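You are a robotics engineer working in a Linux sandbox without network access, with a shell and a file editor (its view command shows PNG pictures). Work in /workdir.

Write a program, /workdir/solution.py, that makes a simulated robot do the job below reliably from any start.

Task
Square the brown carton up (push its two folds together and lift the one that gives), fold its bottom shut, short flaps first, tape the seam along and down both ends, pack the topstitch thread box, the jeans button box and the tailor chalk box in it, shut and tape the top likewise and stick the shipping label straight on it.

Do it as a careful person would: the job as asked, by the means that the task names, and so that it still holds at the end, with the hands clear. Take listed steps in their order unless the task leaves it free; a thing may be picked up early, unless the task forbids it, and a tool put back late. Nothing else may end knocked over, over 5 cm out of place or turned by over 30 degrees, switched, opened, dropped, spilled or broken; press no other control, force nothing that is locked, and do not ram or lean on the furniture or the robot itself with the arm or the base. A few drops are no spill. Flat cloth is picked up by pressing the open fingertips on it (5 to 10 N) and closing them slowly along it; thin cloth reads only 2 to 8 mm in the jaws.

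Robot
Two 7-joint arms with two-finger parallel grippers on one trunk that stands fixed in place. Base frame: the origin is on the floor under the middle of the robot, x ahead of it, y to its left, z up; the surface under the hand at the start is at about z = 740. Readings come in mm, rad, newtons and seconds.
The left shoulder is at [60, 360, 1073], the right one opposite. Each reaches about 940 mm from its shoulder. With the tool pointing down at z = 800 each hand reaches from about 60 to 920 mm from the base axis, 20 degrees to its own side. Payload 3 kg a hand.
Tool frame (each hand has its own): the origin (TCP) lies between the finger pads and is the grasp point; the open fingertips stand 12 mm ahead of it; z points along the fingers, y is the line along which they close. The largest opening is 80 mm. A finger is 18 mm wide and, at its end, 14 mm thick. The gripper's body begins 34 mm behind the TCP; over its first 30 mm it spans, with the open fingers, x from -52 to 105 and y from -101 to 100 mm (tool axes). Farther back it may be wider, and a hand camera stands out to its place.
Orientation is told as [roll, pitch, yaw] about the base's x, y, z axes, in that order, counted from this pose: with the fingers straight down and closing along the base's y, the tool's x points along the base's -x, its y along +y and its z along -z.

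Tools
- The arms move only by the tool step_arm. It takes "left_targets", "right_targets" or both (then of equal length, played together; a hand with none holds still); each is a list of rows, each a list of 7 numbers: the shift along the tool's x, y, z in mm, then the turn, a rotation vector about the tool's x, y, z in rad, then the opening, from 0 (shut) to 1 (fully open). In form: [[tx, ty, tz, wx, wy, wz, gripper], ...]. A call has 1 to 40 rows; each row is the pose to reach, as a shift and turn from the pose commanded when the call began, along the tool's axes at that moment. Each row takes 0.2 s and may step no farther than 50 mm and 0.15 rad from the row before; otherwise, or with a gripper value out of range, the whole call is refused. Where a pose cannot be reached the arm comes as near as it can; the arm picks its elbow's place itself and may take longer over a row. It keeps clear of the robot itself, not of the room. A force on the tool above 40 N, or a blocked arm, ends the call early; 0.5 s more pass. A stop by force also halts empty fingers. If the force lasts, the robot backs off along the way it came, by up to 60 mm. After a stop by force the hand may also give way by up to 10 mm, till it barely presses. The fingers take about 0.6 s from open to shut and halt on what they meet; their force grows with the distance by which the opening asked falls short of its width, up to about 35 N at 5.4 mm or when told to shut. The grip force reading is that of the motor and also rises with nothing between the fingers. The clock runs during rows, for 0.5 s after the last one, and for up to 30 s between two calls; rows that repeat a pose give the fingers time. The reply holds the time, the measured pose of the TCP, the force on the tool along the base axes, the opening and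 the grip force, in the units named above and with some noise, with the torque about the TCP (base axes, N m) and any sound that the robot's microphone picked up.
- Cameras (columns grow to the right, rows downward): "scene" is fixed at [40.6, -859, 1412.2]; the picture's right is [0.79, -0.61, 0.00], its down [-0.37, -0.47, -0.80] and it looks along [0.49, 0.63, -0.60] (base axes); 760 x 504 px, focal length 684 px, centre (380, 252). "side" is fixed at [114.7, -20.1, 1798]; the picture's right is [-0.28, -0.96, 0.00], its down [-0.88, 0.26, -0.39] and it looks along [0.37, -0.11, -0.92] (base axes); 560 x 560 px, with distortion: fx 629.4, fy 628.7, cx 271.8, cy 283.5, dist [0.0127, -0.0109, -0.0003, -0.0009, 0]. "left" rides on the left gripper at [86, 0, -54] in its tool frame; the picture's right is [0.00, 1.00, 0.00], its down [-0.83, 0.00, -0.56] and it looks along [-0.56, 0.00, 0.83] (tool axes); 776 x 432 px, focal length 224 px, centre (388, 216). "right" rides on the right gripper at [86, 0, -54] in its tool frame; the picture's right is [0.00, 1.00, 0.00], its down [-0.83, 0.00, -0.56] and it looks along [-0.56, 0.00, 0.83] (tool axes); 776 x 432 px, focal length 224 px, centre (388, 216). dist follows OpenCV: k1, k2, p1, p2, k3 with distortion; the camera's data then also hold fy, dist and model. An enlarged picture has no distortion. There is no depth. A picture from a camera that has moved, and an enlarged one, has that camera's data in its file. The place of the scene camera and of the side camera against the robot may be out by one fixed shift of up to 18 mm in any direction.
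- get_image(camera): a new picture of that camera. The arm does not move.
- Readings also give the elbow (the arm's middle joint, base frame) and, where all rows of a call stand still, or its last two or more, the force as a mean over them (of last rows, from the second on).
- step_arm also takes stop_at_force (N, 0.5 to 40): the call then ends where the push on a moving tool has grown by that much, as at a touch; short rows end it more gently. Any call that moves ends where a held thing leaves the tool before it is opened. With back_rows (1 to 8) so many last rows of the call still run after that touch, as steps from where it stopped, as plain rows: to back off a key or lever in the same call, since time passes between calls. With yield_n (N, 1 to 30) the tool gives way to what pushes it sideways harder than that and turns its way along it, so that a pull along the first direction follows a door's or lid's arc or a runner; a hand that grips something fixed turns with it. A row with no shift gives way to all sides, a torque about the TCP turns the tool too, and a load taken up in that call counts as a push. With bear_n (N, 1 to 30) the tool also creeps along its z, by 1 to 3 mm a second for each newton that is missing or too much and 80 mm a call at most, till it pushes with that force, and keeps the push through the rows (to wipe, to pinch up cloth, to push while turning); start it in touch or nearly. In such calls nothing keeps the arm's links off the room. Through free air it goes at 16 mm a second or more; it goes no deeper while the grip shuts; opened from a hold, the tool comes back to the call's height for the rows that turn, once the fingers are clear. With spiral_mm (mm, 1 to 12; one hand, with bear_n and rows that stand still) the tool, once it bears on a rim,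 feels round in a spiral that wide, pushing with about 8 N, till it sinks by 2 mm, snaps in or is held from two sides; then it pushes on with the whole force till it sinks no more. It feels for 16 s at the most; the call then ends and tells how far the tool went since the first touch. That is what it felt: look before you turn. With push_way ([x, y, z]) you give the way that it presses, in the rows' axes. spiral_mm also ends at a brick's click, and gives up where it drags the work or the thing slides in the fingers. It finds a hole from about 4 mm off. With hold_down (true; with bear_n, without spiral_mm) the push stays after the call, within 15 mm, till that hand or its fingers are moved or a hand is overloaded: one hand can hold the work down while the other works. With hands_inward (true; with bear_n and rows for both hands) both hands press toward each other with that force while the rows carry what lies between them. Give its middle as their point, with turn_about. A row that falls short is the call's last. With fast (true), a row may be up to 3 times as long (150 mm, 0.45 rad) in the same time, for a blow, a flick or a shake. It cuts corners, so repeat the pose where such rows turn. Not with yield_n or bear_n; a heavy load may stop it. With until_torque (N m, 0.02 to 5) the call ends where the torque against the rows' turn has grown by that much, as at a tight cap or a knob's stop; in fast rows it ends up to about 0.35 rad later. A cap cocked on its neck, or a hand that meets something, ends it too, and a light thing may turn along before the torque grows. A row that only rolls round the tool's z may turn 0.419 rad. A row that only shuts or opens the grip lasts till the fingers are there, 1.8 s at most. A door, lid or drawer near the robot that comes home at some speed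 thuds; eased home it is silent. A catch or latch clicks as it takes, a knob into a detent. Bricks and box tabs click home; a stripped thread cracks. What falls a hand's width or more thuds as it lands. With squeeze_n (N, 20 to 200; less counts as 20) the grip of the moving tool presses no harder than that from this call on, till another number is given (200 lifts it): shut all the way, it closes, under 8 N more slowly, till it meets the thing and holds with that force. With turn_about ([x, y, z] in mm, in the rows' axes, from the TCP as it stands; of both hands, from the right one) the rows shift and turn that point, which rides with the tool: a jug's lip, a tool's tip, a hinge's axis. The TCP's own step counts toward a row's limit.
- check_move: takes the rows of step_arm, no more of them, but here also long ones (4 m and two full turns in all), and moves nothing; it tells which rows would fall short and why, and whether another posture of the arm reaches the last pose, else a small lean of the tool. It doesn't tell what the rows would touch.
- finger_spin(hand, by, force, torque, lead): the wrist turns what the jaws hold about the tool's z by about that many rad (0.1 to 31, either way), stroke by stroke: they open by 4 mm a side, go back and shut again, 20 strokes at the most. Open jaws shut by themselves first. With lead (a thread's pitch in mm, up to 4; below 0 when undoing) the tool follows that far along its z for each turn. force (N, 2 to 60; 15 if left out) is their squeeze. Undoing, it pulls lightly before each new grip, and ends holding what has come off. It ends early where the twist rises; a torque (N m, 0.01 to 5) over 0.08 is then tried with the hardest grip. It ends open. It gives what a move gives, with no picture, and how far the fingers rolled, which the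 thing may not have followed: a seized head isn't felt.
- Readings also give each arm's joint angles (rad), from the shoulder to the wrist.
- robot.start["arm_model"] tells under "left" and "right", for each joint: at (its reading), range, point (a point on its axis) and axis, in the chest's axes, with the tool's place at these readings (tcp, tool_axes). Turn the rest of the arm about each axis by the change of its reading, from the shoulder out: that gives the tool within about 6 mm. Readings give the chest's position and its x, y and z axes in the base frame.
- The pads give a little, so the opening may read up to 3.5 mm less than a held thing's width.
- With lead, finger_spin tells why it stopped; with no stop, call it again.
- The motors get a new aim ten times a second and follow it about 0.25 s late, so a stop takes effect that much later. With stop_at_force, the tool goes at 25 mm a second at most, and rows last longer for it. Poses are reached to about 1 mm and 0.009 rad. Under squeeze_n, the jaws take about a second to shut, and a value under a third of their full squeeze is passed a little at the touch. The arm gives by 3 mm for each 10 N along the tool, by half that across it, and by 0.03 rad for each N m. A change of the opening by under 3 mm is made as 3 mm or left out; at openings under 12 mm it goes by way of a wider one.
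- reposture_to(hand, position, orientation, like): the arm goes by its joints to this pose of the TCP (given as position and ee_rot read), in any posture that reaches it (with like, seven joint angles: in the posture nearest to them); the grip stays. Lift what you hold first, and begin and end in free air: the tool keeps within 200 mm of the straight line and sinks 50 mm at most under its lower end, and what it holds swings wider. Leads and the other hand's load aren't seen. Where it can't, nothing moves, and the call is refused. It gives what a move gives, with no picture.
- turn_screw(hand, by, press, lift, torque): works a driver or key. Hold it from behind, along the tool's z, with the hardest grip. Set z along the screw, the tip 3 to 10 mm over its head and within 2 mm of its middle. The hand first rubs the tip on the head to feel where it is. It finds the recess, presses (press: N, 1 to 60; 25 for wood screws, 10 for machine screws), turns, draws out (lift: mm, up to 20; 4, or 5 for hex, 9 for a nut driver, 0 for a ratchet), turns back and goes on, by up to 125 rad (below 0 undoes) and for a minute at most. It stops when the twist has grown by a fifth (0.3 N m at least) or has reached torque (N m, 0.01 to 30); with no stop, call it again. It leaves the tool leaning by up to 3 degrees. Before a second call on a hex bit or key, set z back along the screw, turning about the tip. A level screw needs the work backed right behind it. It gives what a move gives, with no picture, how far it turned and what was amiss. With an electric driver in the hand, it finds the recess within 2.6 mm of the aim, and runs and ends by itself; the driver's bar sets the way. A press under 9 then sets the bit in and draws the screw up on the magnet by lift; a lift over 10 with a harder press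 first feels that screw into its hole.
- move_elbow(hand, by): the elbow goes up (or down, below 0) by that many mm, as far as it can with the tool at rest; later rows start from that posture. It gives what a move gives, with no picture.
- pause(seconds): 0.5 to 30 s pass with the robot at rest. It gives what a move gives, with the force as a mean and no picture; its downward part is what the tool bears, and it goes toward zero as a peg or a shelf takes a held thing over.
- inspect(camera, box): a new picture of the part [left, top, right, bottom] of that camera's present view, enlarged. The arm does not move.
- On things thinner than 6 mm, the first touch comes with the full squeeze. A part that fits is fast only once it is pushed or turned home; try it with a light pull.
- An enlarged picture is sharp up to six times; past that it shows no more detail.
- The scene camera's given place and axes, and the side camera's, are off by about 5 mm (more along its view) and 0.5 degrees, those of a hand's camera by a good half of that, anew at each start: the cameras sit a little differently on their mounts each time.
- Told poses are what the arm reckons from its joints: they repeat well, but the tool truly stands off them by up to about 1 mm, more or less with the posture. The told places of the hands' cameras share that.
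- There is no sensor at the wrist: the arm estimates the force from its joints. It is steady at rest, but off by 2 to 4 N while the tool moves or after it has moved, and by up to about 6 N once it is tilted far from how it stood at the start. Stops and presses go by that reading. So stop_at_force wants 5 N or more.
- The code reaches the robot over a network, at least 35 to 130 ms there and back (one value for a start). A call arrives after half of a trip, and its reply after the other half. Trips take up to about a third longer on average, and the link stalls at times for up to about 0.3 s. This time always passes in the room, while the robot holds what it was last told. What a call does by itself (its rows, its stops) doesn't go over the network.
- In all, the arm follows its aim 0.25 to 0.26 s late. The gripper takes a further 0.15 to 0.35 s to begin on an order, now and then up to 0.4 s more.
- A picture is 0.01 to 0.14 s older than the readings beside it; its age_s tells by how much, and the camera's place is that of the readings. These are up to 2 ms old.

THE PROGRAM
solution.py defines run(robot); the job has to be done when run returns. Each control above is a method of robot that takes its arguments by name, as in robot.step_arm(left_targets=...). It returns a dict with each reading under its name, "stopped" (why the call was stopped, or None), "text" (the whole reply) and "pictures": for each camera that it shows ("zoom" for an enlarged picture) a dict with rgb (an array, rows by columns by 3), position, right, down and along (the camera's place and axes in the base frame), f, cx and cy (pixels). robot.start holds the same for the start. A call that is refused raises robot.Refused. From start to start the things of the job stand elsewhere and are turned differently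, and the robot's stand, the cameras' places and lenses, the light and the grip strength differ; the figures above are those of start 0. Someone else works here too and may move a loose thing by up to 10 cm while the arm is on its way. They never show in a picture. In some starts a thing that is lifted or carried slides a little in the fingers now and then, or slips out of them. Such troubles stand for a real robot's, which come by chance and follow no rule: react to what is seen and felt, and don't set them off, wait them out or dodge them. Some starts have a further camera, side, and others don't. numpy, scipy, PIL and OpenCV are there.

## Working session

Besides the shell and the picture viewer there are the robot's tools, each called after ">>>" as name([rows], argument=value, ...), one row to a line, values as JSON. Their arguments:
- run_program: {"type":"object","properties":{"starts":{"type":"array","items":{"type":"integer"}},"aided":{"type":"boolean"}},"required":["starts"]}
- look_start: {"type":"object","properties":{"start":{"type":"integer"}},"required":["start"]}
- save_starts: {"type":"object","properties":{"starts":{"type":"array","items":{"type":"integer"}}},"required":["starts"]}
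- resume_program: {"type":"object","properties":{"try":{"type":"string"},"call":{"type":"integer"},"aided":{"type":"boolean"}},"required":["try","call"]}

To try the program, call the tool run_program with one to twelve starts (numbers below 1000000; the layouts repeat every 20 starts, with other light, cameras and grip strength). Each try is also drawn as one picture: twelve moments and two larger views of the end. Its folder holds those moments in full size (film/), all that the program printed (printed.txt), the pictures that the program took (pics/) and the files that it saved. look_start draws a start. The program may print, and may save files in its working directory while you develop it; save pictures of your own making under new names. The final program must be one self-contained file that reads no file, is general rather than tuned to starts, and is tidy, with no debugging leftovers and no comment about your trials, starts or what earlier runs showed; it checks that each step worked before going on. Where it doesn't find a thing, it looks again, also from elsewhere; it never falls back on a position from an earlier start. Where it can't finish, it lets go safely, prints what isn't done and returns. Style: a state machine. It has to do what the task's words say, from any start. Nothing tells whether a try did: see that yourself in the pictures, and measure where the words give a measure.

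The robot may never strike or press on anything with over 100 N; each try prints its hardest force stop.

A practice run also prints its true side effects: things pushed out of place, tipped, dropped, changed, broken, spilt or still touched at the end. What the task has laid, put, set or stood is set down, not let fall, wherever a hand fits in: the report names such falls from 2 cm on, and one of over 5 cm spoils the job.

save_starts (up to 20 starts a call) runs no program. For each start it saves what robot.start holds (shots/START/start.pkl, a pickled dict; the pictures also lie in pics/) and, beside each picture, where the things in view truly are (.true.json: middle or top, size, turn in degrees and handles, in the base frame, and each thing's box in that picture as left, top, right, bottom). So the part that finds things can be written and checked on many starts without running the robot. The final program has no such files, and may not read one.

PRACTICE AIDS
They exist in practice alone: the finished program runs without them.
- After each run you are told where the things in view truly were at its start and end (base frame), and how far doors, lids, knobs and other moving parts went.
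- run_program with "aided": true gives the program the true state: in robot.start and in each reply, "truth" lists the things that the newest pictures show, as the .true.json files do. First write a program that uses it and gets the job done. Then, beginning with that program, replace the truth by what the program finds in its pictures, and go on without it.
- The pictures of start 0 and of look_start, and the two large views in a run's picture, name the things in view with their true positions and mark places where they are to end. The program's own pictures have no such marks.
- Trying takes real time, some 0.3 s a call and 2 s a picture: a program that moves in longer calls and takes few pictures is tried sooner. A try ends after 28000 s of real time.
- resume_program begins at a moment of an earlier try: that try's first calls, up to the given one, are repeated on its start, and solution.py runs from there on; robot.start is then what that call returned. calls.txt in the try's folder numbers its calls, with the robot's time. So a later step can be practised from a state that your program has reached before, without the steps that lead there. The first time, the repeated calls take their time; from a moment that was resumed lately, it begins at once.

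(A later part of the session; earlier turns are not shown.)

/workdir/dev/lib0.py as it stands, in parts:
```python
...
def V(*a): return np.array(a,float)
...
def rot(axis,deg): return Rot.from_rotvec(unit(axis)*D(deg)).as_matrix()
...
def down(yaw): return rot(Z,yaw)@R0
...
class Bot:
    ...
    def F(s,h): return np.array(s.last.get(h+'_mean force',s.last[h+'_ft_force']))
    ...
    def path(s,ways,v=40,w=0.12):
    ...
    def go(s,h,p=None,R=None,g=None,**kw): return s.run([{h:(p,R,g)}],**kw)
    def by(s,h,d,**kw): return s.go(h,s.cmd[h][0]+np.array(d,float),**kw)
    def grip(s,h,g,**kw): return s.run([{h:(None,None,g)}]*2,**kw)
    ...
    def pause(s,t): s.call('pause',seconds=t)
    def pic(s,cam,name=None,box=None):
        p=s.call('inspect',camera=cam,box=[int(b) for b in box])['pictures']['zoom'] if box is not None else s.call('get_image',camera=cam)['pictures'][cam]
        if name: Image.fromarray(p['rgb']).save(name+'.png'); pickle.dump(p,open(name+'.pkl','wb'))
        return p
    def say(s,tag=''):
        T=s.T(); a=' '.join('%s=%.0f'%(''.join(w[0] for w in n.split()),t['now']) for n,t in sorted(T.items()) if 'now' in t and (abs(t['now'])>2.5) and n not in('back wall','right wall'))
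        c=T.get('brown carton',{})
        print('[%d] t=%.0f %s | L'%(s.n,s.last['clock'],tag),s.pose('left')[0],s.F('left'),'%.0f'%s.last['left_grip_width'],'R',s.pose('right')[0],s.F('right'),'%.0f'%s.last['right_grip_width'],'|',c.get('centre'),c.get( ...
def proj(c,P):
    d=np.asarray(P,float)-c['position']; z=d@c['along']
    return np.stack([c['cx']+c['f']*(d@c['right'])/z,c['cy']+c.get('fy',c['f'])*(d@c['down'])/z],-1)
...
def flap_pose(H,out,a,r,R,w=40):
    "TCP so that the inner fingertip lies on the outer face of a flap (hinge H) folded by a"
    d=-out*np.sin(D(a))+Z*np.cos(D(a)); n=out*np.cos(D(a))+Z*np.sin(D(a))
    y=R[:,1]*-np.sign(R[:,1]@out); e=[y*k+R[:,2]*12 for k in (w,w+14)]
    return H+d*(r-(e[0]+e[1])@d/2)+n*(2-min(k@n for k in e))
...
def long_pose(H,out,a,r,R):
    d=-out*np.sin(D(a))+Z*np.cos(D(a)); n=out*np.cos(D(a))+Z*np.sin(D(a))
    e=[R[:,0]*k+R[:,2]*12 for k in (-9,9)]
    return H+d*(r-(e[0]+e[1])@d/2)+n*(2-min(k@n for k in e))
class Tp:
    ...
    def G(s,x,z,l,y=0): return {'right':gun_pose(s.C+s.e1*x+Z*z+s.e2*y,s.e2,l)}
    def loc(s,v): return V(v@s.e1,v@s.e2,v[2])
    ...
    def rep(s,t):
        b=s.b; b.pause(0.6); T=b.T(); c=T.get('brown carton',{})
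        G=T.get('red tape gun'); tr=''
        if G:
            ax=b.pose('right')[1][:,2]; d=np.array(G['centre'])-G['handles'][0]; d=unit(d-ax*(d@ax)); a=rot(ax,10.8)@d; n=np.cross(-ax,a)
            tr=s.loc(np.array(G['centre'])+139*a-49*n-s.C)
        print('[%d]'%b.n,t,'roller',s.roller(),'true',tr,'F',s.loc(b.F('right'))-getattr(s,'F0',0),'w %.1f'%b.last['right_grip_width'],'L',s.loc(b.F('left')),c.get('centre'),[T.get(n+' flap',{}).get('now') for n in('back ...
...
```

View /workdir/v/a.png

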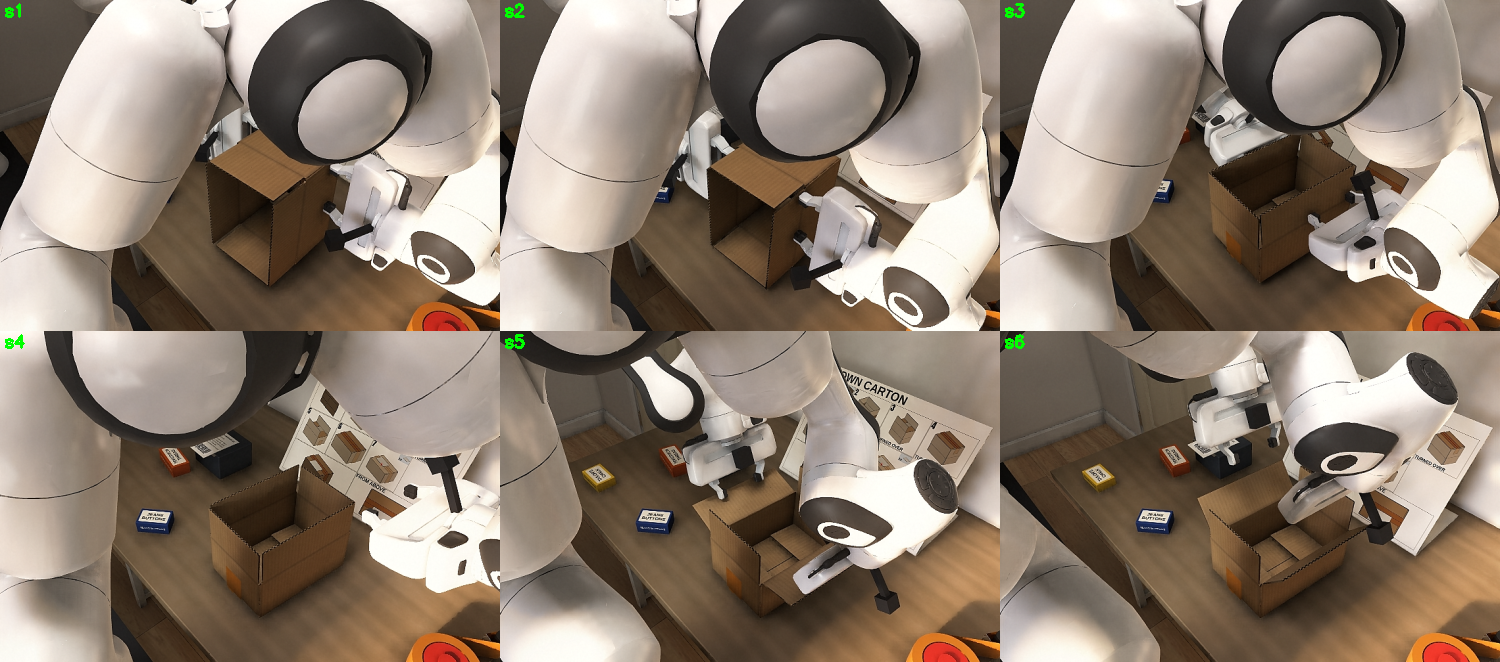

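```bash
cd /workdir; cat dev/lay.py; python3 - <<'E'
import json,glob,numpy as np
for s in range(20):
    T={}
    for f in glob.glob(f'shots/{s}/pics/*.true.json'):
        d=json.load(open(f))
        d=d if isinstance(d,list) else d.get('things',d)
        for t in d: T[t['name']]=t
    o=[]
    for n in ['brown carton','topstitch thread box','jeans button box','tailor chalk box','label feeder','red tape gun','carton leaflet']:
        t=T.get(n); o.append('%s(%d,%d,%d)'%(n.split()[0][:3],*t['centre'][:2],t['yaw']) if t else n[:3]+'?')
    print(s,' '.join(o), [k for k in T if not k.startswith('brown') and k not in ['topstitch thread box','jeans button box','tailor chalk box','label feeder','red tape gun','carton leaflet','shipping label']], len(glob.glob(f'shots/{s}/pics/*.png')))
E
```

```text
import json,glob,numpy as np
for s in range(20):
    T={}
    for f in glob.glob('/workdir/shots/%d/pics/*.true.json'%s):
        j=json.load(open(f))
        for t in (j if isinstance(j,list) else j.get('things',j.get('truth'))): T[t['name']]=t
    def g(n):
        t=T.get(n)
        return '%4d %4d %4d %4d'%(*t['centre'],t['yaw']) if t else ' '*19
    print('%2d'%s,'|'.join(g(n) for n in ('brown carton','red tape gun','label feeder','carton leaflet','topstitch thread box','jeans button box','tailor chalk box')), len(glob.glob('/workdir/shots/%d/pics/*side.png'%s)))
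0 bro(402,-168,-87) top(355,170,100) jea(499,115,-80) tai(446,3,171) lab(608,-15,-92) red? car? [] 4
1 bro(440,-229,-103) top(494,25,-117) jea(375,-14,-141) tai(469,181,-109) lab(635,128,-117) red(545,-615,30) car(797,-229,-89) [] 4
2 bro(460,-181,-90) top(519,-17,168) jea(390,-15,-4) tai(554,108,-10) lab(671,30,-90) red(519,-621,10) car? [] 4
3 bro(480,-55,-90) top(483,117,-94) jea(332,104,-104) tai(342,305,-58) lab(671,180,-90) red? car? [] 4
4 bro(579,-286,-61) top(588,53,92) jea(459,-42,141) tai(472,129,-99) lab(745,-36,-63) red? car? [] 4
5 bro(434,-121,-110) top(316,88,5) jea(504,209,-3) tai(340,180,-8) lab(537,98,-80) red? car(798,-293,-96) [] 4
6 bro(429,-121,-84) top(499,205,114) jea(325,55,-26) tai(364,217,80) lab(675,111,-86) red? car? [] 4
7 bro(485,-200,-90) top(515,164,78) jea(348,-5,-48) tai(327,236,91) lab(621,80,-90) red? car(814,-250,-90) [] 4
8 bro(483,-200,-95) top(549,104,-21) jea(470,-26,157) tai(404,185,96) lab(691,31,-92) red? car? [] 4
9 bro(517,-285,-104) top(574,-51,-120) jea(569,154,174) tai(427,-60,35) lab(709,33,-81) red? car? [] 4
10 bro(500,-113,-85) top(535,148,100) jea(437,77,135) tai(547,289,53) lab(670,225,-88) red? car? [] 4
11 bro(439,-85,7) top(520,358,53) jea(312,310,-33) tai(402,216,-90) lab? red(530,-471,7) car(816,-162,-92) [] 4
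12 bro(450,-178,-75) top(414,174,166) jea(483,68,170) tai(375,71,-152) lab(629,89,-94) red(522,-518,14) car? [] 4
13 bro(456,-199,-86) top(449,210,68) jea(384,-18,-118) tai(501,2,-92) lab(644,91,-72) red? car? [] 4
14 bro(561,-190,-69) top(540,276,171) jea(565,9,25) tai(594,120,-63) lab(832,9,-99) red? car? [] 4
15 bro(400,-143,-80) top(429,66,-109) jea(625,154,99) tai(430,232,-172) lab? red? car? [] 4
16 bro(471,-160,-63) top(575,242,43) jea(406,78,-1) tai(422,252,95) lab(736,114,-84) red(603,-482,21) car? [] 4
17 bro(506,-98,-102) top(537,105,3) jea(409,221,-33) tai(349,30,-172) lab(687,86,-109) red? car(857,-273,-87) [] 4
18 bro(346,-50,-87) top(487,326,90) jea(377,271,-122) tai(394,134,82) lab(621,200,-79) red? car(733,-147,-94) [] 4
19 bro(434,-261,-71) top(506,96,133) jea(509,-16,13) tai(380,49,167) lab? red? car? [] 4
```

```bash
cd /workdir; cat dev/e13.py dev/e15.py dev/e14.py
```

```text
exec_=None
def run(robot):
    b=Bot(robot); b.say('0')
    b.by('left',V(10,20,-25)); b.by('left',-Z*25,stop_at_force=5,v=5); b.grip('left',0.5); b.pause(1); b.by('left',Z*100); b.say('up')
    T=b.T(); C=(np.array(T['brown carton']['centre'])+T['back wall']['centre'])/2; C[2]=913; print(C)
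    Rs={'left':rot(X,-30)@down(0),'right':rot(X,30)@down(0)}; outs={'left':Y,'right':-Y}
    def st(a,up=0,back=0): return {h:(flap_pose(C+outs[h]*112,outs[h],a,np.interp(a,[0,90,135],[55,48,36]),Rs[h])+Z*up+outs[h]*back,Rs[h],1) for h in Rs}
    b.run([st(0,100,30),st(0,0,12)]); b.pause(0.6); b.say('in'); a=0
    for m in (20,45,70,90,110,125,140):
        b.run([st(x) for x in np.linspace(a,m,6)],v=8); b.pause(0.6); b.say('to %d'%m)
        if m in(90,140): b.pic('scene','s%d'%m)
        a=max(-5,m-60); b.run([st(x) for x in np.linspace(m,a,6)],v=8); b.pause(0.6); b.say('  back')
    b.run([st(60,80,40)]); b.pause(10); b.say('end'); b.pic('scene','s1')
def run(robot):
    b=Bot(robot); C=V(481,-195.5,913); outs={'left':Y,'right':-Y}
    def st(a,up=0,back=0):
        t=np.interp(a,[110,160],[30,8]); Rs={'left':rot(X,-t)@down(0),'right':rot(X,t)@down(0)}
        return {h:(flap_pose(C+outs[h]*112,outs[h],a,np.interp(a,[0,90,135],[55,48,36]),Rs[h])+Z*up+outs[h]*back,Rs[h],1) for h in Rs}
    b.run([st(60)]); a=60
    for m in (150,158,165,172):
        b.run([st(x) for x in np.linspace(a,m,8)],v=8); b.pause(0.6); b.say('to %d'%m)
        a=75; b.run([st(x) for x in np.linspace(m,a,8)],v=12); b.pause(0.6); b.say('  back')
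    b.run([st(60,80,40)]); b.say('end')
def run(robot):
    b=Bot(robot); C=V(481,-196,0)
    b.run([{'right':(V(450,-650,1060),down(0),1),'left':(C+X*77+Z*1080,down(-90),0.4)}]); b.by('left',-Z*95); b.grip('left',0); b.by('left',Z*15,v=8)
    C2=V(480,-260,0)
    b.run([{'left':(C+(C2-C)*a+rot(Z,110*a)@X*77+Z*1000,down(-90+110*a))} for a in np.linspace(0,1,6)],w=0.08)
    b.by('left',-Z*20,stop_at_force=5,v=5); b.grip('left',0.4); b.by('left',Z*100); b.say('turned'); print(b.last['left_joint angles'])
    T=b.T(); e1=rot(Z,T['brown carton']['yaw'])@X; e2=np.cross(Z,e1); C=(np.array(T['brown carton']['centre'])+T['back wall']['centre'])/2; C[2]=917; print(C)
    outs={'left':e2,'right':-e2}; Rs={'left':rot(e1,-32)@down(-70),'right':rot(e1,32)@down(110)}
    def st(a,up=0,back=0): return {h:(long_pose(C+outs[h]*77,outs[h],a,np.interp(a,[0,90],[55,48]),Rs[h])+Z*up+outs[h]*back,Rs[h],1) for h in Rs}
    b.run([st(0,100,40),st(0,0,12)]); b.pause(0.6); b.say('in'); a=0; print(b.last['left_joint angles'],b.last['right_joint angles'])
    for m in (15,30,60,90,97):
        s=b.run([st(x) for x in np.linspace(a,m,5)],v=6); b.pause(0.6); b.say('to %d'%m); a=m
        if s: break
    b.pic('scene','s0')
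    b.run([st(x) for x in np.linspace(a,30,5)]+[st(30,80,40)],v=15); b.say('back')
    c=V(469,-571,769); a=rot(Z,10)@X; n=np.cross(Z,a); g=c-48*a-15.5*n
    Rl=rot(e2,-20)@down(20); pl=C-e1*70-Rl[:,2]*12+Z*5
    b.run([{'right':(g+Z*250,down(10),0.55),'left':(pl+Z*100,Rl,0.8)}]); b.go('left',pl+Z*40); b.go('left',pl+Z*6,v=6);b.go('left',pl+Z*3,g=0.6); b.pause(0.6); b.say('press')
    for i in range(3): b.by('left',-Z*2); b.pause(0.6); b.say('press')
    b.pic('scene','s1')
    b.go('right',g); b.grip('right',0); b.by('right',Z*250,v=25)
    p,R=gun_pose(C+e1*135+Z*(-50),e2,-10); b.go('right',p-e2*200+Z*60,R,v=25,w=0.08); b.go('right',p,v=20); gs(b,'ready'); b.say(''); b.pic('scene','s2'); print(b.last['right_joint angles'])
```

```bash
cd /workdir; cat > dev/e27.py <<'E'
def run(robot):
    b=Bot(robot); C0=V(475.5,-281,0); C=V(481,-196,0); y0=-5
    b.run([{'right':(V(450,-600,1080),rot(X,20)@down(60),1),'left':(b.cmd['left'][0]+Z*60+Y*60,)}])
    def P(a,z): yw=y0+(-90-y0)*a; return {'left':(C0+(C-C0)*a-rot(Z,yw)@X*112+Z*z,down(yw-90))}
    b.run([{'left':(*P(0,990)['left'],0.4)},P(0,900)]); b.grip('left',0); b.say('pinch'); b.run([P(a,900) for a in np.linspace(0,1,6)],v=15,w=0.07); b.grip('left',0.4); b.say('P1'); b.by('left',Z*130); b.pic('scene','s0')
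    goods=[('topstitch thread box',V(515,164,0),78,34),('tailor chalk box',V(327,236,0),91,24),('jeans button box',V(348,-5,0),-48,30)]
    z=744
    for i,(n,c,yw,h) in enumerate(goods):
        yw=(yw+45)%180-45-180 if False else min((yw+180*k for k in range(-3,2)),key=lambda a:abs(a+110))
        R=down(yw)@rot(Y,15); p=c+Z*(740+h+1)
        b.go('left',p+Z*240,R,1); b.go('left',p+Z*30); b.go('left',p,v=12); b.grip('left',0,squeeze_n=20); b.pause(0.6); b.say('grip'); F=b.F('left'); b.go('left',p+Z*230,v=25); b.pause(0.6); b.say('lifted'); print(b.last['left_joint angles'])
        R=down(-180)@rot(Y,15); q=C+Z*(z+h+1)
        b.go('left',C+Z*(960+h),R,v=30,w=0.1); b.go('left',q+Z*15,v=15); b.say('low'); b.pic('scene','s%d'%(i+1)); b.go('left',q-Z*6,stop_at_force=5,v=3); b.say('down'); b.grip('left',0.85); b.by('left',Z*220,v=25); b.say('out')
        b.pic('left','h%d'%i); print(b.T().get(n)); z+=h
    outs={'left':Y,'right':-Y}; C[2]=838
    def st(a,up=0,back=0):
        t=np.interp(a,[110,160],[30,8]); Rs={'left':rot(X,-t)@down(-180),'right':rot(X,t)@down(0)}
        return {h:(flap_pose(C+outs[h]*112,outs[h],a,np.interp(a,[0,90,135],[55,48,36]),Rs[h])+Z*up+outs[h]*back,Rs[h],1) for h in Rs}
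    b.run([st(0,100,30),st(0,0,12)]); b.say('in'); print(b.last['left_joint angles'],b.last['right_joint angles'])
    b.run([st(x) for x in np.linspace(0,164,16)],v=8); b.pause(0.6); b.say('to'); b.pic('scene','s4')
    b.run([st(x) for x in np.linspace(164,75,8)]+[st(75,120,40)],v=12); b.say('back'); b.pic('scene','s5')
    for n,*_ in goods: print(b.T().get(n))
E
dev/mk e27.py
```

```text
(no output)
```

>>> resume_program(try="041_start7", call=258, aided=true)

```text
start 7: the program ran to its end; ended at 491 s after 10 calls; force stops 1, the hardest at 40 N; side effects: none; picture: runs/042_start7/film.png
truly, at the start (base frame, mm): brown carton middle [485.0, -200.0, 742.0], turned -90.0 degrees; topstitch thread box middle [515.0, 164.0, 757.0], turned 78.0 degrees; brown carton inside top [440.0, -200.0, 818.0], turned -90.0 degrees; jeans button box middle [348.0, -5.0, 755.0], turned -48.0 degrees; tailor chalk box middle [327.0, 236.0, 752.0], turned 91.0 degrees; shipping label middle [595.0, 80.0, 815.0], turned -90.0 degrees; label feeder middle [621.0, 80.0, 777.0], turned -90.0 degrees; brown carton back top flap middle [574.0, -350.0, 751.0], turned to 0.0 degrees (shut 90.0, open 0.0); brown carton front top flap middle [574.0, -200.0, 742.0], turned to 0.0 degrees (shut 90.0, open 0.0); brown carton left top flap middle [570.0, -165.0, 748.0], turned to 0.0 degrees (shut 90.0, open 0.0); brown carton back wall middle [485.0, -350.0, 751.0], turned to 178.0 degrees (shut 90.0, open 0.0); carton leaflet middle [814.0, -250.0, 873.0], turned -90.0 degrees; brown carton right top flap middle [570.0, -385.0, 744.0], turned to -0.0 degrees (shut 90.0, open 0.0); brown carton left wall middle [485.0, -165.0, 748.0], turned to 2.0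 degrees (shut 90.0, open 0.0); brown carton right wall middle [485.0, -385.0, 744.0], turned to 2.0 degrees (shut 90.0, open 0.0); brown carton back bottom flap middle [396.0, -350.0, 751.0], turned to 0.0 degrees (shut 90.0, open 0.0)
truly, at the end (base frame, mm): brown carton middle [400.0, -196.0, 792.0], turned 88.0 degrees; topstitch thread box middle [515.0, 164.0, 757.0], turned 78.0 degrees; brown carton inside top [476.0, -199.0, 748.0], turned 88.0 degrees; jeans button box middle [348.0, -5.0, 755.0], turned -48.0 degrees; tailor chalk box middle [327.0, 236.0, 752.0], turned 91.0 degrees; shipping label middle [595.0, 88.0, 815.0], turned -93.0 degrees; label feeder middle [621.0, 87.0, 777.0], turned -93.0 degrees; brown carton right wall middle [481.0, -84.0, 792.0], turned to 87.6 degrees (shut 90.0, open 0.0); brown carton right top flap middle [481.0, -84.0, 877.0], turned to -0.2 degrees (shut 90.0, open 0.0); brown carton right bottom flap middle [481.0, -122.0, 750.0], turned to 96.2 degrees (shut 90.0, open 0.0); red tape gun middle [471.0, -648.0, 769.0], turned 10.0 degrees; brown carton left top flap middle [473.0, -308.0, 877.0], turned to 0.0 degrees (shut 90.0, open 0.0); brown carton back wall middle [553.0, -196.0, 792.0], turned to 92.4 degrees (shut 90.0, open 0.0); brown carton back bottom flap middle [515.0, -194.0, 742.0], turned to 90.4 degrees (shut 90.0, open 0.0); brown carton back top flap middle [577.0, -197.0, 873.0], turned to -38.5 degrees (shut 90.0, open 0.0); brown carton front bottom flap middle [438.0, -198.0, 742.0], turned to 90.5 degrees (shut 90.0, open 0.0)
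truly, parts that move: brown carton back top flap turns from 90 (shut) to 0 (open) degrees: 0 at the start, -73.8 to 6.8 on the way, -38.5 at the end; brown carton front top flap turns from 90 (shut) to 0 (open) degrees: 0 at the start, -39.2 to 0 on the way, -39 at the end; brown carton left top flap turns from 90 (shut) to 0 (open) degrees: 0 at the start, 0 to 0 on the way, 0 at the end; brown carton back wall turns from 90 (shut) to 0 (open) degrees: 178 at the start, 92.4 to 178 on the way, 92.4 at the end; brown carton right top flap turns from 90 (shut) to 0 (open) degrees: -0 at the start, -0.2 to 0.1 on the way, -0.2 at the end; brown carton left wall turns from 90 (shut) to 0 (open) degrees: 2 at the start, 2 to 87.6 on the way, 87.6 at the end; brown carton right wall turns from 90 (shut) to 0 (open) degrees: 2 at the start, 2 to 87.6 on the way, 87.6 at the end; brown carton back bottom flap turns from 90 (shut) to 0 (open) degrees: 0 at the start, 0 to 90.5 on the way, 90.4 at the end
[3] t=476 pinch | L [ 363.  -271.9  900.7] [-0.3  0.3  0.1] 3 R [ 450.5 -599.6 1080.9] [-0.1  1.4 -1.2] 80 | [468.0, -361.0, 792.0] 173.0 90 bbf=90 btf=-38 fbf=90 ftf=-39 lbf=98 rbf=96
[5] t=484 P1 | L [479.5 -84.1 900.6] [ 1.7 -1.4 -0.6] 32 R [ 450.5 -599.6 1080.9] [ 0.3  1.4 -1.7] 80 | [400.0, -196.0, 792.0] 88.0 90 bbf=90 btf=-38 fbf=90 ftf=-39 lbf=97 rbf=96
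  [9] ['stopped in row 6 (left hand): the force on the tool passed its limit at 40 N (the readings are from after the stop); the commanded pose is now the mea']
[9] t=491 ABORT | L [512.3 163.5 806.7] [-0.1  0.7  2.3] 80 R [ 450.2 -599.8 1080.9] [ 0.   2.3 -1.9] 80 | [400.0, -196.0, 792.0] 88.0 90 bbf=90 btf=-38 fbf=90 rbf=96
[0.239, 0.387, 0.195, 2.327, -0.625, 0.588, -0.806] [-0.127, -0.18, -0.504, 2.204, 0.199, 1.299, -1.74]
aborted
```

```bash
cd /workdir; dev/mont -c 2 -w 700 s0 abort; tail -5 runs/042_start7/calls.txt; grep -n -i "stopped" runs/042_start7/printed.txt | cut -c1-400; ls runs/042_start7 runs/042_start7/film
```

```text
/workdir/runs/042_start7 2
264 485.7 s step_arm
265 485.8 s get_image
266 489.0 s step_arm
267 491.1 s step_arm
268 491.2 s get_image
3:  [9] ['stopped in row 6 (left hand): the force on the tool passed its limit at 40 N (the readings are from after the stop); the commanded pose is now the mea']
runs/042_start7:
abort.pkl
abort.png
calls.txt
film
film.png
pics
printed.txt
s0.pkl
s0.png
solution.py

runs/042_start7/film:
00_396s.png
01_418s.png
02_418s.png
03_442s.png
04_466s.png
05_466s.png
06_470s.png
07_470s.png
08_486s.png
09_491s.png
10_491s.png
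11_491s.png
```

View /workdir/v/a.png

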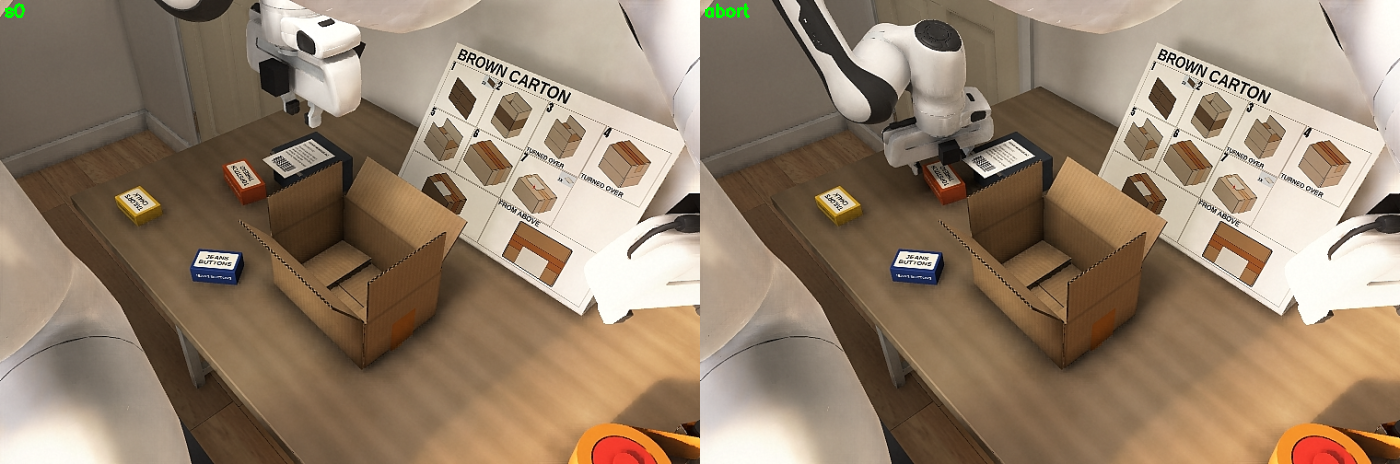

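```bash
cd /workdir; python3 - <<'E'
import cv2,pickle,numpy as np,sys
sys.path.insert(0,'dev')
from lib0 import *
c=pickle.load(open('runs/042_start7/abort.pkl','rb'))
im=cv2.imread('runs/042_start7/abort.png')
R=down(-102)@rot(Y,15); p=V(512.3,163.5,806.7)
S=4; x0,y0=150,40
im=cv2.resize(im[y0:y0+220,x0:x0+260],None,fx=S,fy=S,interpolation=cv2.INTER_CUBIC)
for t in [(0,0,0),(0,101,-34),(0,-101,-34),(95,0,-67),(0,40,12),(0,-40,12)]:
    u,v=proj(c,p+R@V(*t)); cv2.circle(im,(int((u-x0)*S),int((v-y0)*S)),4,(0,255,0),-1)
cv2.imwrite('v/a.png',im)
E
cat runs/042_start7/printed.txt | cut -c1-300 | tail -4
```

```text
  [9] ['stopped in row 6 (left hand): the force on the tool passed its limit at 40 N (the readings are from after the stop); the commanded pose is now the mea']
[9] t=491 ABORT | L [512.3 163.5 806.7] [-0.1  0.7  2.3] 80 R [ 450.2 -599.8 1080.9] [ 0.   2.3 -1.9] 80 | [400.0, -196.0, 792.0] 88.0 90 bbf=90 btf=-38 fbf=90 rbf=96
[0.239, 0.387, 0.195, 2.327, -0.625, 0.588, -0.806] [-0.127, -0.18, -0.504, 2.204, 0.199, 1.299, -1.74]
aborted
```

View /workdir/v/a.png

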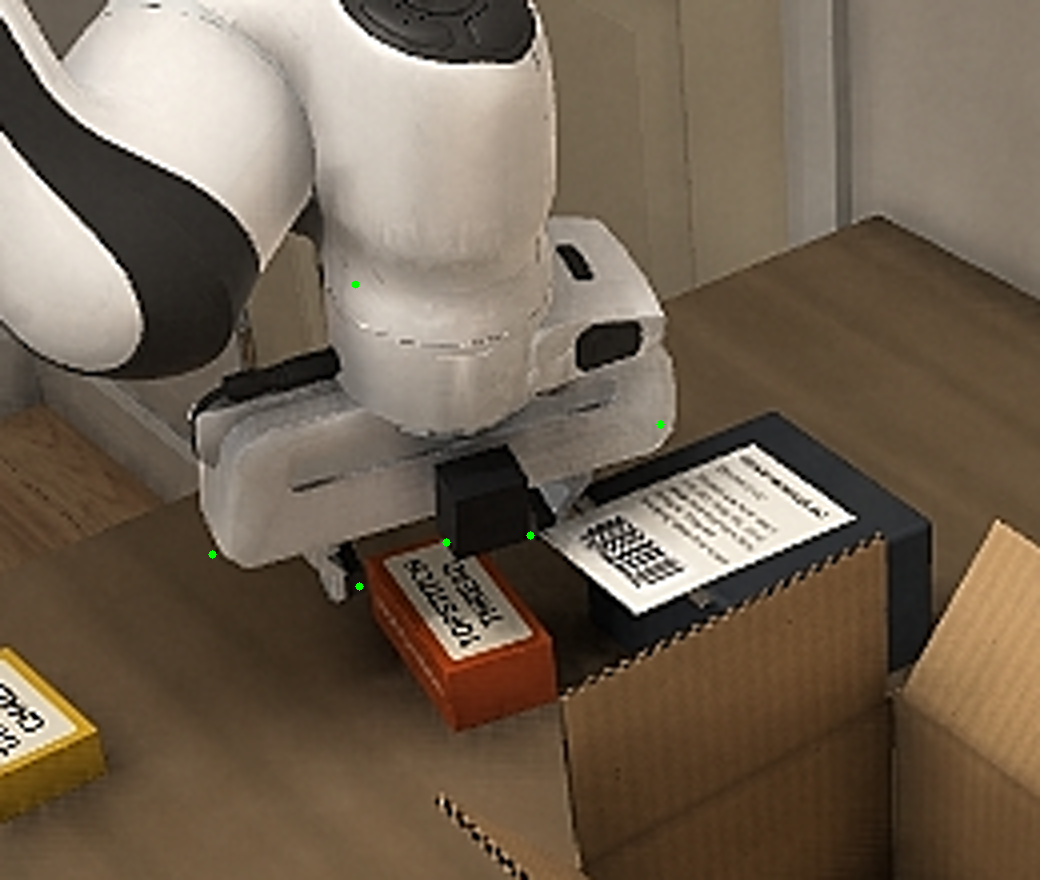

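```bash
cd /workdir
python3 - <<'E'
s=open('dev/e27.py').read()
a=s.index("    b.run([{'right':(V(450"); e=s.index("    goods=")
s=s[:a]+s[e:]
s=s.replace("b.go('left',p+Z*240,R,1)","b.go('left',p+Z*240,R,0.76)").replace("V(515,164,0)","V(516.5,171,0)").replace("C=V(481,-196,0)","C=V(477,-196,0)").replace("down(-180)@rot(Y,15)","down(-182)@rot(Y,15)")
open('dev/e27.py','w').write(s)
E
dev/mk e27.py
```

```text
(no output)
```

>>> resume_program(try="042_start7", call=265, aided=true)

```text
start 7: the program ran to its end; ended at 585 s after 48 calls; force stops 0; side effects: none; picture: runs/043_start7/film.png
truly, at the start (base frame, mm): brown carton middle [485.0, -200.0, 742.0], turned -90.0 degrees; topstitch thread box middle [515.0, 164.0, 757.0], turned 78.0 degrees; brown carton inside top [440.0, -200.0, 818.0], turned -90.0 degrees; jeans button box middle [348.0, -5.0, 755.0], turned -48.0 degrees; tailor chalk box middle [327.0, 236.0, 752.0], turned 91.0 degrees; shipping label middle [595.0, 80.0, 815.0], turned -90.0 degrees; label feeder middle [621.0, 80.0, 777.0], turned -90.0 degrees; brown carton back top flap middle [574.0, -350.0, 751.0], turned to 0.0 degrees (shut 90.0, open 0.0); brown carton front top flap middle [574.0, -200.0, 742.0], turned to 0.0 degrees (shut 90.0, open 0.0); brown carton left top flap middle [570.0, -165.0, 748.0], turned to 0.0 degrees (shut 90.0, open 0.0); brown carton back wall middle [485.0, -350.0, 751.0], turned to 178.0 degrees (shut 90.0, open 0.0); carton leaflet middle [814.0, -250.0, 873.0], turned -90.0 degrees; brown carton right top flap middle [570.0, -385.0, 744.0], turned to -0.0 degrees (shut 90.0, open 0.0); brown carton left wall middle [485.0, -165.0, 748.0], turned to 2.0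 degrees (shut 90.0, open 0.0); brown carton right wall middle [485.0, -385.0, 744.0], turned to 2.0 degrees (shut 90.0, open 0.0); brown carton back bottom flap middle [396.0, -350.0, 751.0], turned to 0.0 degrees (shut 90.0, open 0.0)
truly, at the end (base frame, mm): brown carton middle [400.0, -196.0, 792.0], turned 88.0 degrees; topstitch thread box middle [470.0, -195.0, 761.0], turned -2.0 degrees; jeans button box middle [477.0, -196.0, 817.0], turned 178.0 degrees; tailor chalk box middle [476.0, -195.0, 790.0], turned -2.0 degrees; shipping label middle [595.0, 88.0, 815.0], turned -93.0 degrees; brown carton left top flap middle [472.0, -269.0, 839.0], turned to 90.0 degrees (shut 90.0, open 0.0); brown carton right top flap middle [481.0, -122.0, 839.0], turned to 90.3 degrees (shut 90.0, open 0.0); brown carton right wall middle [481.0, -84.0, 792.0], turned to 87.6 degrees (shut 90.0, open 0.0); brown carton left wall middle [473.0, -308.0, 792.0], turned to 87.6 degrees (shut 90.0, open 0.0); brown carton back top flap middle [577.0, -196.0, 873.0], turned to -38.5 degrees (shut 90.0, open 0.0); brown carton front top flap middle [376.0, -195.0, 873.0], turned to -39.0 degrees (shut 90.0, open 0.0); brown carton left bottom flap middle [472.0, -270.0, 751.0], turned to 97.3 degrees (shut 90.0, open 0.0); brown carton right bottom flap middle [481.0, -122.0, 750.0], turned to 96.2 degrees (shut 90.0, open 0.0); brown carton back wall middle [553.0, -195.0, 792.0], turned to 92.4 degrees (shut 90.0, open 0.0); brown carton back bottom flap middle [515.0, -194.0, 742.0], turned to 90.4 degrees (shut 90.0, open 0.0); brown carton front bottom flap middle [438.0, -198.0, 742.0], turned to 90.4 degrees (shut 90.0, open 0.0)
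truly, parts that move: brown carton back top flap turns from 90 (shut) to 0 (open) degrees: 0 at the start, -38.6 to 0 on the way, -38.5 at the end; brown carton front top flap turns from 90 (shut) to 0 (open) degrees: 0 at the start, -39.2 to 0 on the way, -39 at the end; brown carton left top flap turns from 90 (shut) to 0 (open) degrees: 0 at the start, 0 to 161 on the way, 90 at the end; brown carton back wall turns from 90 (shut) to 0 (open) degrees: 178 at the start, 92.4 to 178 on the way, 92.4 at the end; brown carton right top flap turns from 90 (shut) to 0 (open) degrees: -0 at the start, -0.2 to 162.1 on the way, 90.3 at the end; brown carton left wall turns from 90 (shut) to 0 (open) degrees: 2 at the start, 2 to 87.6 on the way, 87.6 at the end; brown carton right wall turns from 90 (shut) to 0 (open) degrees: 2 at the start, 2 to 87.6 on the way, 87.6 at the end; brown carton back bottom flap turns from 90 (shut) to 0 (open) degrees: 0 at the start, 0 to 90.4 on the way, 90.4 at the end
 'centre': [476.0, -196.0, 790.0], 'size': [80.0, 52.0, 24.0], 'yaw': -2.0, 'tilt': 0, 'foot_top_z': [778.0, 802.0]}
[33] t=552 grip | L [348.   -5.4 771. ] [-1.   1.   0.9] 47 R [ 450.7 -599.4 1080.6] [-0.6  0.8 -1.9] 80 | [400.0, -196.0, 792.0] 88.0 90 bbf=90 btf=-38 fbf=90 ftf=-39 lbf=97 rbf=96
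[35] t=556 lifted | L [ 349.1   -5.9 1001.1] [-0.9  0.7 -1.2] 47 R [ 450.7 -599.5 1080.6] [-0.3  0.9 -1.8] 80 | [400.0, -196.0, 792.0] 88.0 90 bbf=90 btf=-38 fbf=90 ftf=-39 rbf=96
[0.431, -0.01, 0.464, 2.229, 0.023, 1.187, 0.045]
[37] t=564 low | L [ 477.8 -196.4  846.7] [-0.2  3.   0.2] 47 R [ 450.6 -599.3 1080.7] [ 1.   0.7 -2.4] 80 | [400.0, -196.0, 792.0] 88.0 90 bbf=90 btf=-38 fbf=90 ftf=-39 lbf=97 lw=88 rbf=96
  [39] ["stopped in row 7 (left hand): the force on the tool changed by as much as was asked; the commanded pose now lies on the row's line, as far along as th"]
[39] t=566 down | L [ 478.  -196.9  833. ] [-1.4 -0.1  1.3] 47 R [ 450.7 -599.5 1080.6] [ 1.1  0.8 -2.3] 80 | [400.0, -196.0, 792.0] 88.0 90 bbf=90 btf=-38 fbf=90 ftf=-39 lbf=97 lw=88 rbf=96
[41] t=570 out | L [ 477.6 -196.  1053.3] [-1.4  0.6  0.5] 68 R [ 450.7 -599.4 1080.7] [ 1.6  0.7 -2.1] 80 | [400.0, -196.0, 792.0] 88.0 90 bbf=90 btf=-38 ftf=-39 lbf=97 lw=88 rbf=96
{'name': 'jeans button box', 'centre': [477.0, -196.0, 817.0], 'size': [75.0, 48.0, 30.0], 'yaw': 178.0, 'tilt': 0, 'foot_top_z': [802.0, 832.0]}
[43] t=573 in | L [476.1 -16.8 879.6] [-0.8  1.5  0.3] 80 R [ 477.  -374.9  880. ] [ 1.1  1.4 -1.7] 80 | [400.0, -196.0, 792.0] 88.0 90 btf=-38 ftf=-39 lbf=97 lw=88 rbf=96
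[-0.187, 0.442, 0.888, 2.367, 0.469, 0.197, -2.986] [0.033, 0.061, -0.209, 2.562, 0.785, 0.794, -0.815]
[45] t=580 to | L [475.9 -55.5 812.1] [-0.8 -2.7  2. ] 80 R [ 477.5 -336.2  812.5] [-1.   3.2  1.3] 80 | [400.0, -196.0, 792.0] 88.0 90 bbf=90 btf=-38 fbf=90 lbf=97 ltf=161 lw=88 rbf=96 rtf=162
[47] t=585 back | L [476.5 -43.  961.2] [-1.3  2.1  0.5] 80 R [ 477.7 -348.6  961.5] [ 0.7  0.9 -3.7] 80 | [400.0, -196.0, 792.0] 88.0 90 btf=-38 ftf=-39 lbf=97 ltf=90 lw=88 rbf=96 rtf=90
{'name': 'topstitch thread box', 'centre': [470.0, -195.0, 761.0], 'size': [100.0, 50.0, 34.0], 'yaw': -2.0, 'tilt': 0, 'foot_top_z': [744.0, 778.0]}
{'name': 'tailor chalk box', 'centre': [476.0, -195.0, 790.0], 'size': [80.0, 52.0, 24.0], 'yaw': -2.0, 'tilt': 0, 'foot_top_z': [778.0, 802.0]}
{'name': 'jeans button box', 'centre': [477.0, -196.0, 817.0], 'size': [75.0, 48.0, 30.0], 'yaw': 178.0, 'tilt': 0, 'foot_top_z': [802.0, 832.0]}
```

```bash
cd /workdir; dev/mont -c 3 -w 520 's[1345]' 'h[02]'; grep -E "grip|lifted|low|down" runs/043_start7/printed.txt | cut -c1-75; tail -1 runs/043_start7/calls.txt
```

```text
/workdir/runs/043_start7 6
[5] t=495 grip | L [517.4 170.3 783.2] [-5.3  3.4 19.5] 48 R [ 450.  -599.5
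[7] t=499 lifted | L [ 516.5  171.2 1005.2] [-0.3  1.2 -1. ] 48 R [ 450.5 -
[9] t=506 low | L [ 477.  -196.   794.7] [-0.4  0.5  0.4] 48 R [ 450.6 -599
[11] t=508 down | L [ 476.6 -195.8  787.7] [ 0.4 -0.4  1.1] 48 R [ 450.7 -5
[19] t=522 grip | L [328.3 236.4 766.4] [0.5 0.4 0.9] 52 R [ 450.7 -599.4 1
[21] t=526 lifted | L [326.5 235.4 996.2] [ 1.1  1.6 -0.7] 52 R [ 450.7 -59
[23] t=534 low | L [ 477.1 -195.   818.2] [0.3 1.2 0. ] 52 R [ 450.6 -599.4
[25] t=536 down | L [ 476.3 -195.9  804.7] [0.7 1.1 1.2] 52 R [ 450.7 -599.
[33] t=552 grip | L [348.   -5.4 771. ] [-1.   1.   0.9] 47 R [ 450.7 -599.
[35] t=556 lifted | L [ 349.1   -5.9 1001.1] [-0.9  0.7 -1.2] 47 R [ 450.7 
[37] t=564 low | L [ 477.8 -196.4  846.7] [-0.2  3.   0.2] 47 R [ 450.6 -59
[39] t=566 down | L [ 478.  -196.9  833. ] [-1.4 -0.1  1.3] 47 R [ 450.7 -5
313 585.2 s get_image
```

View /workdir/v/a.png

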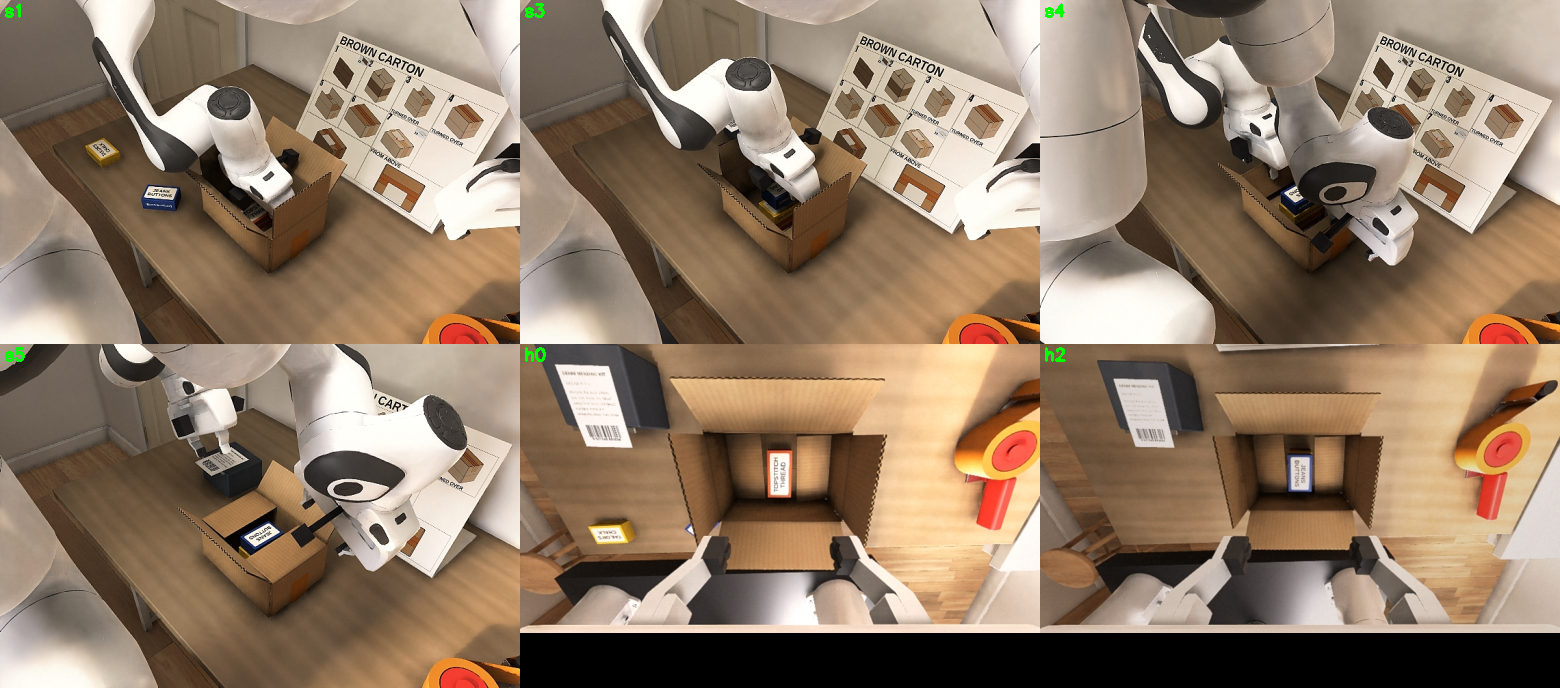

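```bash
cd /workdir; cat dev/e22.py dev/e23.py; python3 -c "
import json;d=json.load(open('shots/7/pics/'+[f for f in __import__('os').listdir('shots/7/pics') if f.endswith('left.true.json')][0]))
d=d if isinstance(d,list) else d.get('things',d)
for t in d:
    if 'label' in t['name']: print(t)"
```

```text
def run(robot):
    b=Bot(robot); t=Tp(b,V(476,-259,919)); C,e1,e2=t.C,t.e1,t.e2; L=-10
    b.pause(1); t.F0=t.loc(b.F('right'))
    b.run([t.G(130,-42,L)],v=8); b.run([t.G(121,-42,L)],v=2); t.rep('push')
    b.run([t.G(121,-25,L)],v=4); t.rep('up')
    b.run([t.G(121,-5,L)],v=4); t.rep('up')
    for x,z in ((121,3),(119,8),(114,11),(105,11),(90,11),(60,11),(30,11)): b.run([t.G(x,z,L)],v=4); t.rep('go')
    b.by('left',Z*40,v=10); t.rep('left off'); b.by('left',e2*170+Z*60)
    p,R=look_pose(C+e1*60,-e2*0.7-Z*0.7-e1*0.1,280,e1); b.go('left',p+Z*40,R); b.go('left',p); c=b.pic('left','l0'); b.pic('left','l1',box_at(c,C+e1*70,90))
    for x,l in ((0,0),(-40,10),(-90,20)): b.run([t.G(x,11,l)],v=6,w=0.04); t.rep('go')
    b.pic('left','l2',box_at(c,C,140)); print(b.last['right_joint angles'])
def run(robot):
    b=Bot(robot); t=Tp(b,V(476,-259,919)); C,e1,e2=t.C,t.e1,t.e2
    Rl=rot(e1,-35)@down(-70); pl=C+e1*10+e2*66-Rl[:,2]*12+Z*5
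    b.run([t.G(-90,11,20)])
    b.go('left',pl+Z*60+e2*30,Rl,0.7); b.go('left',pl+Z*8,v=10); b.go('left',pl-Z*11,v=3); t.F0=V(0,2.5,-6); L=48
    b.run([t.G(x,z,l) for x,z,l in ((-110,10,20),(-125,12,35),(-134,6,L),(-134,-15,L),(-124,-15,L),(-124,-40,L))],v=4,w=0.05); t.rep('down')
    for x,l in ((-124,44),(-124,40),(-124,36),(-125,32),(-127,27),(-130,22),(-133,16)): b.run([t.G(x,-40,l)],v=4,w=0.03); t.rep('tilt %d'%l)
    b.run([t.G(-165,-45,30)],v=4); t.rep('away')
    b.by('left',Z*40,v=10); b.by('left',e2*140+Z*60); P=C-e1*114-Z*25
    p,R=look_pose(P,-e2*0.85-Z*0.4+e1*0.3,250,e1); b.go('left',p+Z*40,R); b.go('left',p); c=b.pic('left','l0'); b.pic('left','l1',box_at(c,P,60))
{'name': 'shipping label', 'centre': [595.0, 80.0, 815.0], 'size': [76.0, 114.0, 0.0], 'yaw': -90.0, 'tilt': 0, 'foot_top_z': [814.0, 816.0], 'box': [292, 55, 378, 172]}
{'name': 'label feeder', 'centre': [621.0, 80.0, 777.0], 'size': [120.0, 118.0, 75.0], 'yaw': -90.0, 'tilt': 0, 'foot_top_z': [740.0, 815.0], 'box': [280, 85, 398, 192]}
```

```bash
cd /workdir; cat > dev/e28.py <<'E'
def run(robot):
    b=Bot(robot); C=V(477,-196,0); C2=V(488,-272,0); y0=-92; y1=18
    b.run([{'right':(V(450,-650,1060),down(0),1),'left':(b.cmd['left'][0]+Z*40,down(-180))}])
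    b.run([{'left':(C+X*100+Z*1000,down(y0),1)}]); b.by('left',-Z*107,v=20); b.run([{'left':(C+X*84+Z*898,None,0.3)},{'left':(C+X*78+Z*902,None,0)}],v=5); b.grip('left',0,squeeze_n=200); b.say('pinch'); b.pic('scene','s0')
    b.run([{'left':(C+(C2-C)*a+rot(Z,y0+(y1-y0)*a)@Y*78+Z*902,down(y0+(y1-y0)*a))} for a in np.linspace(0,1,6)],w=0.06,v=15)
    b.say('dragged'); b.grip('left',0.6); b.by('left',Z*100); b.say('turned')
    T=b.T(); yw=T['brown carton']['yaw']-180; e1=rot(Z,yw)@X; e2=np.cross(Z,e1); C=(np.array(T['brown carton']['centre'])+T['back wall']['centre'])/2; C[2]=842; print(C,yw)
    outs={'left':e2,'right':-e2}; Rs={'left':rot(e1,-32)@down(yw-90),'right':rot(e1,32)@down(yw+90)}
    def st(a,up=0,back=0): return {h:(long_pose(C+outs[h]*77,outs[h],a,np.interp(a,[0,90],[55,48]),Rs[h])+Z*up+outs[h]*back,Rs[h],1) for h in Rs}
    b.run([st(-42,120,40),st(-42,0,30)]); b.say('in'); a=-42
    b.run([st(x) for x in np.linspace(-42,97,14)],v=7); b.pause(0.6); b.say('to 97'); b.pic('scene','s1')
    b.run([st(x) for x in np.linspace(97,20,5)]+[st(20,80,40)],v=15); b.say('back')
    c=V(471,-648,769); a=rot(Z,10)@X; n=np.cross(Z,a); g=c-48*a-15.5*n; C[2]=844
    Rl=down(yw); pl=C-e1*70+Z*12
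    b.run([{'right':(g+Z*250,down(10),0.55),'left':(pl+Z*110,Rl,0.8)}]); b.go('left',pl+Z*50); b.go('left',pl+Z*6,v=6); b.go('left',pl-Z*4,g=0.6,v=3); b.pause(0.6); b.say('press'); b.pic('scene','s2')
    b.go('right',g); b.grip('right',0); b.by('right',Z*200,v=25)
    t=Tp(b,C,yw); L=-10
    b.run([t.G(140,60,L,-150)],v=25,w=0.08); b.run([t.G(140,40,L),t.G(135,-42,L)],v=20); b.pause(0.6); t.F0=t.loc(b.F('right')); t.rep('ready')
    b.run([t.G(121,-42,L)],v=2); t.rep('push')
    b.run([t.G(x,z,L) for x,z in ((121,3),(119,8),(114,11),(60,11))],v=4); t.rep('top'); b.pic('scene','s3')
    Rl=rot(e1,-35)@down(yw-90); pl=C+e1*10+e2*66-Rl[:,2]*12+Z*5
    b.by('left',Z*40,v=10); b.by('left',e2*170+Z*20); b.go('left',R=Rl)
    b.run([t.G(x,11,l) for x,l in ((0,0),(-40,10),(-90,20))],v=6,w=0.04); t.rep('go')
    b.go('left',pl+Z*60+e2*30,Rl,0.7); b.go('left',pl+Z*8,v=10); b.go('left',pl-Z*11,v=3); L=48
    b.run([t.G(x,z,l) for x,z,l in ((-110,10,20),(-125,12,35),(-134,6,L),(-134,-15,L),(-124,-15,L),(-124,-40,L))],v=4,w=0.05); t.rep('down')
    b.run([t.G(-124,-40,36)],v=4,w=0.03); t.rep('cut'); b.run([t.G(-165,-45,30)],v=4); t.rep('away')
    b.run([{'left':(b.cmd['left'][0]+Z*40,),**t.G(-165,40,30)}],v=15); b.run([{'left':(b.cmd['left'][0]+Z*80+e2*120,),**t.G(-60,80,10,-150)}],v=30)
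    c=V(469,-571,769); g=c-48*a-15.5*n
    b.go('right',g+Z*250,down(10),v=30,w=0.08); b.go('right',g+Z*15); b.go('right',g-Z*5,stop_at_force=6,v=5); b.grip('right',0.55); b.by('right',Z*250); b.say('end'); b.pic('scene','s4')
E
dev/mk e28.py
```

```text
(no output)
```

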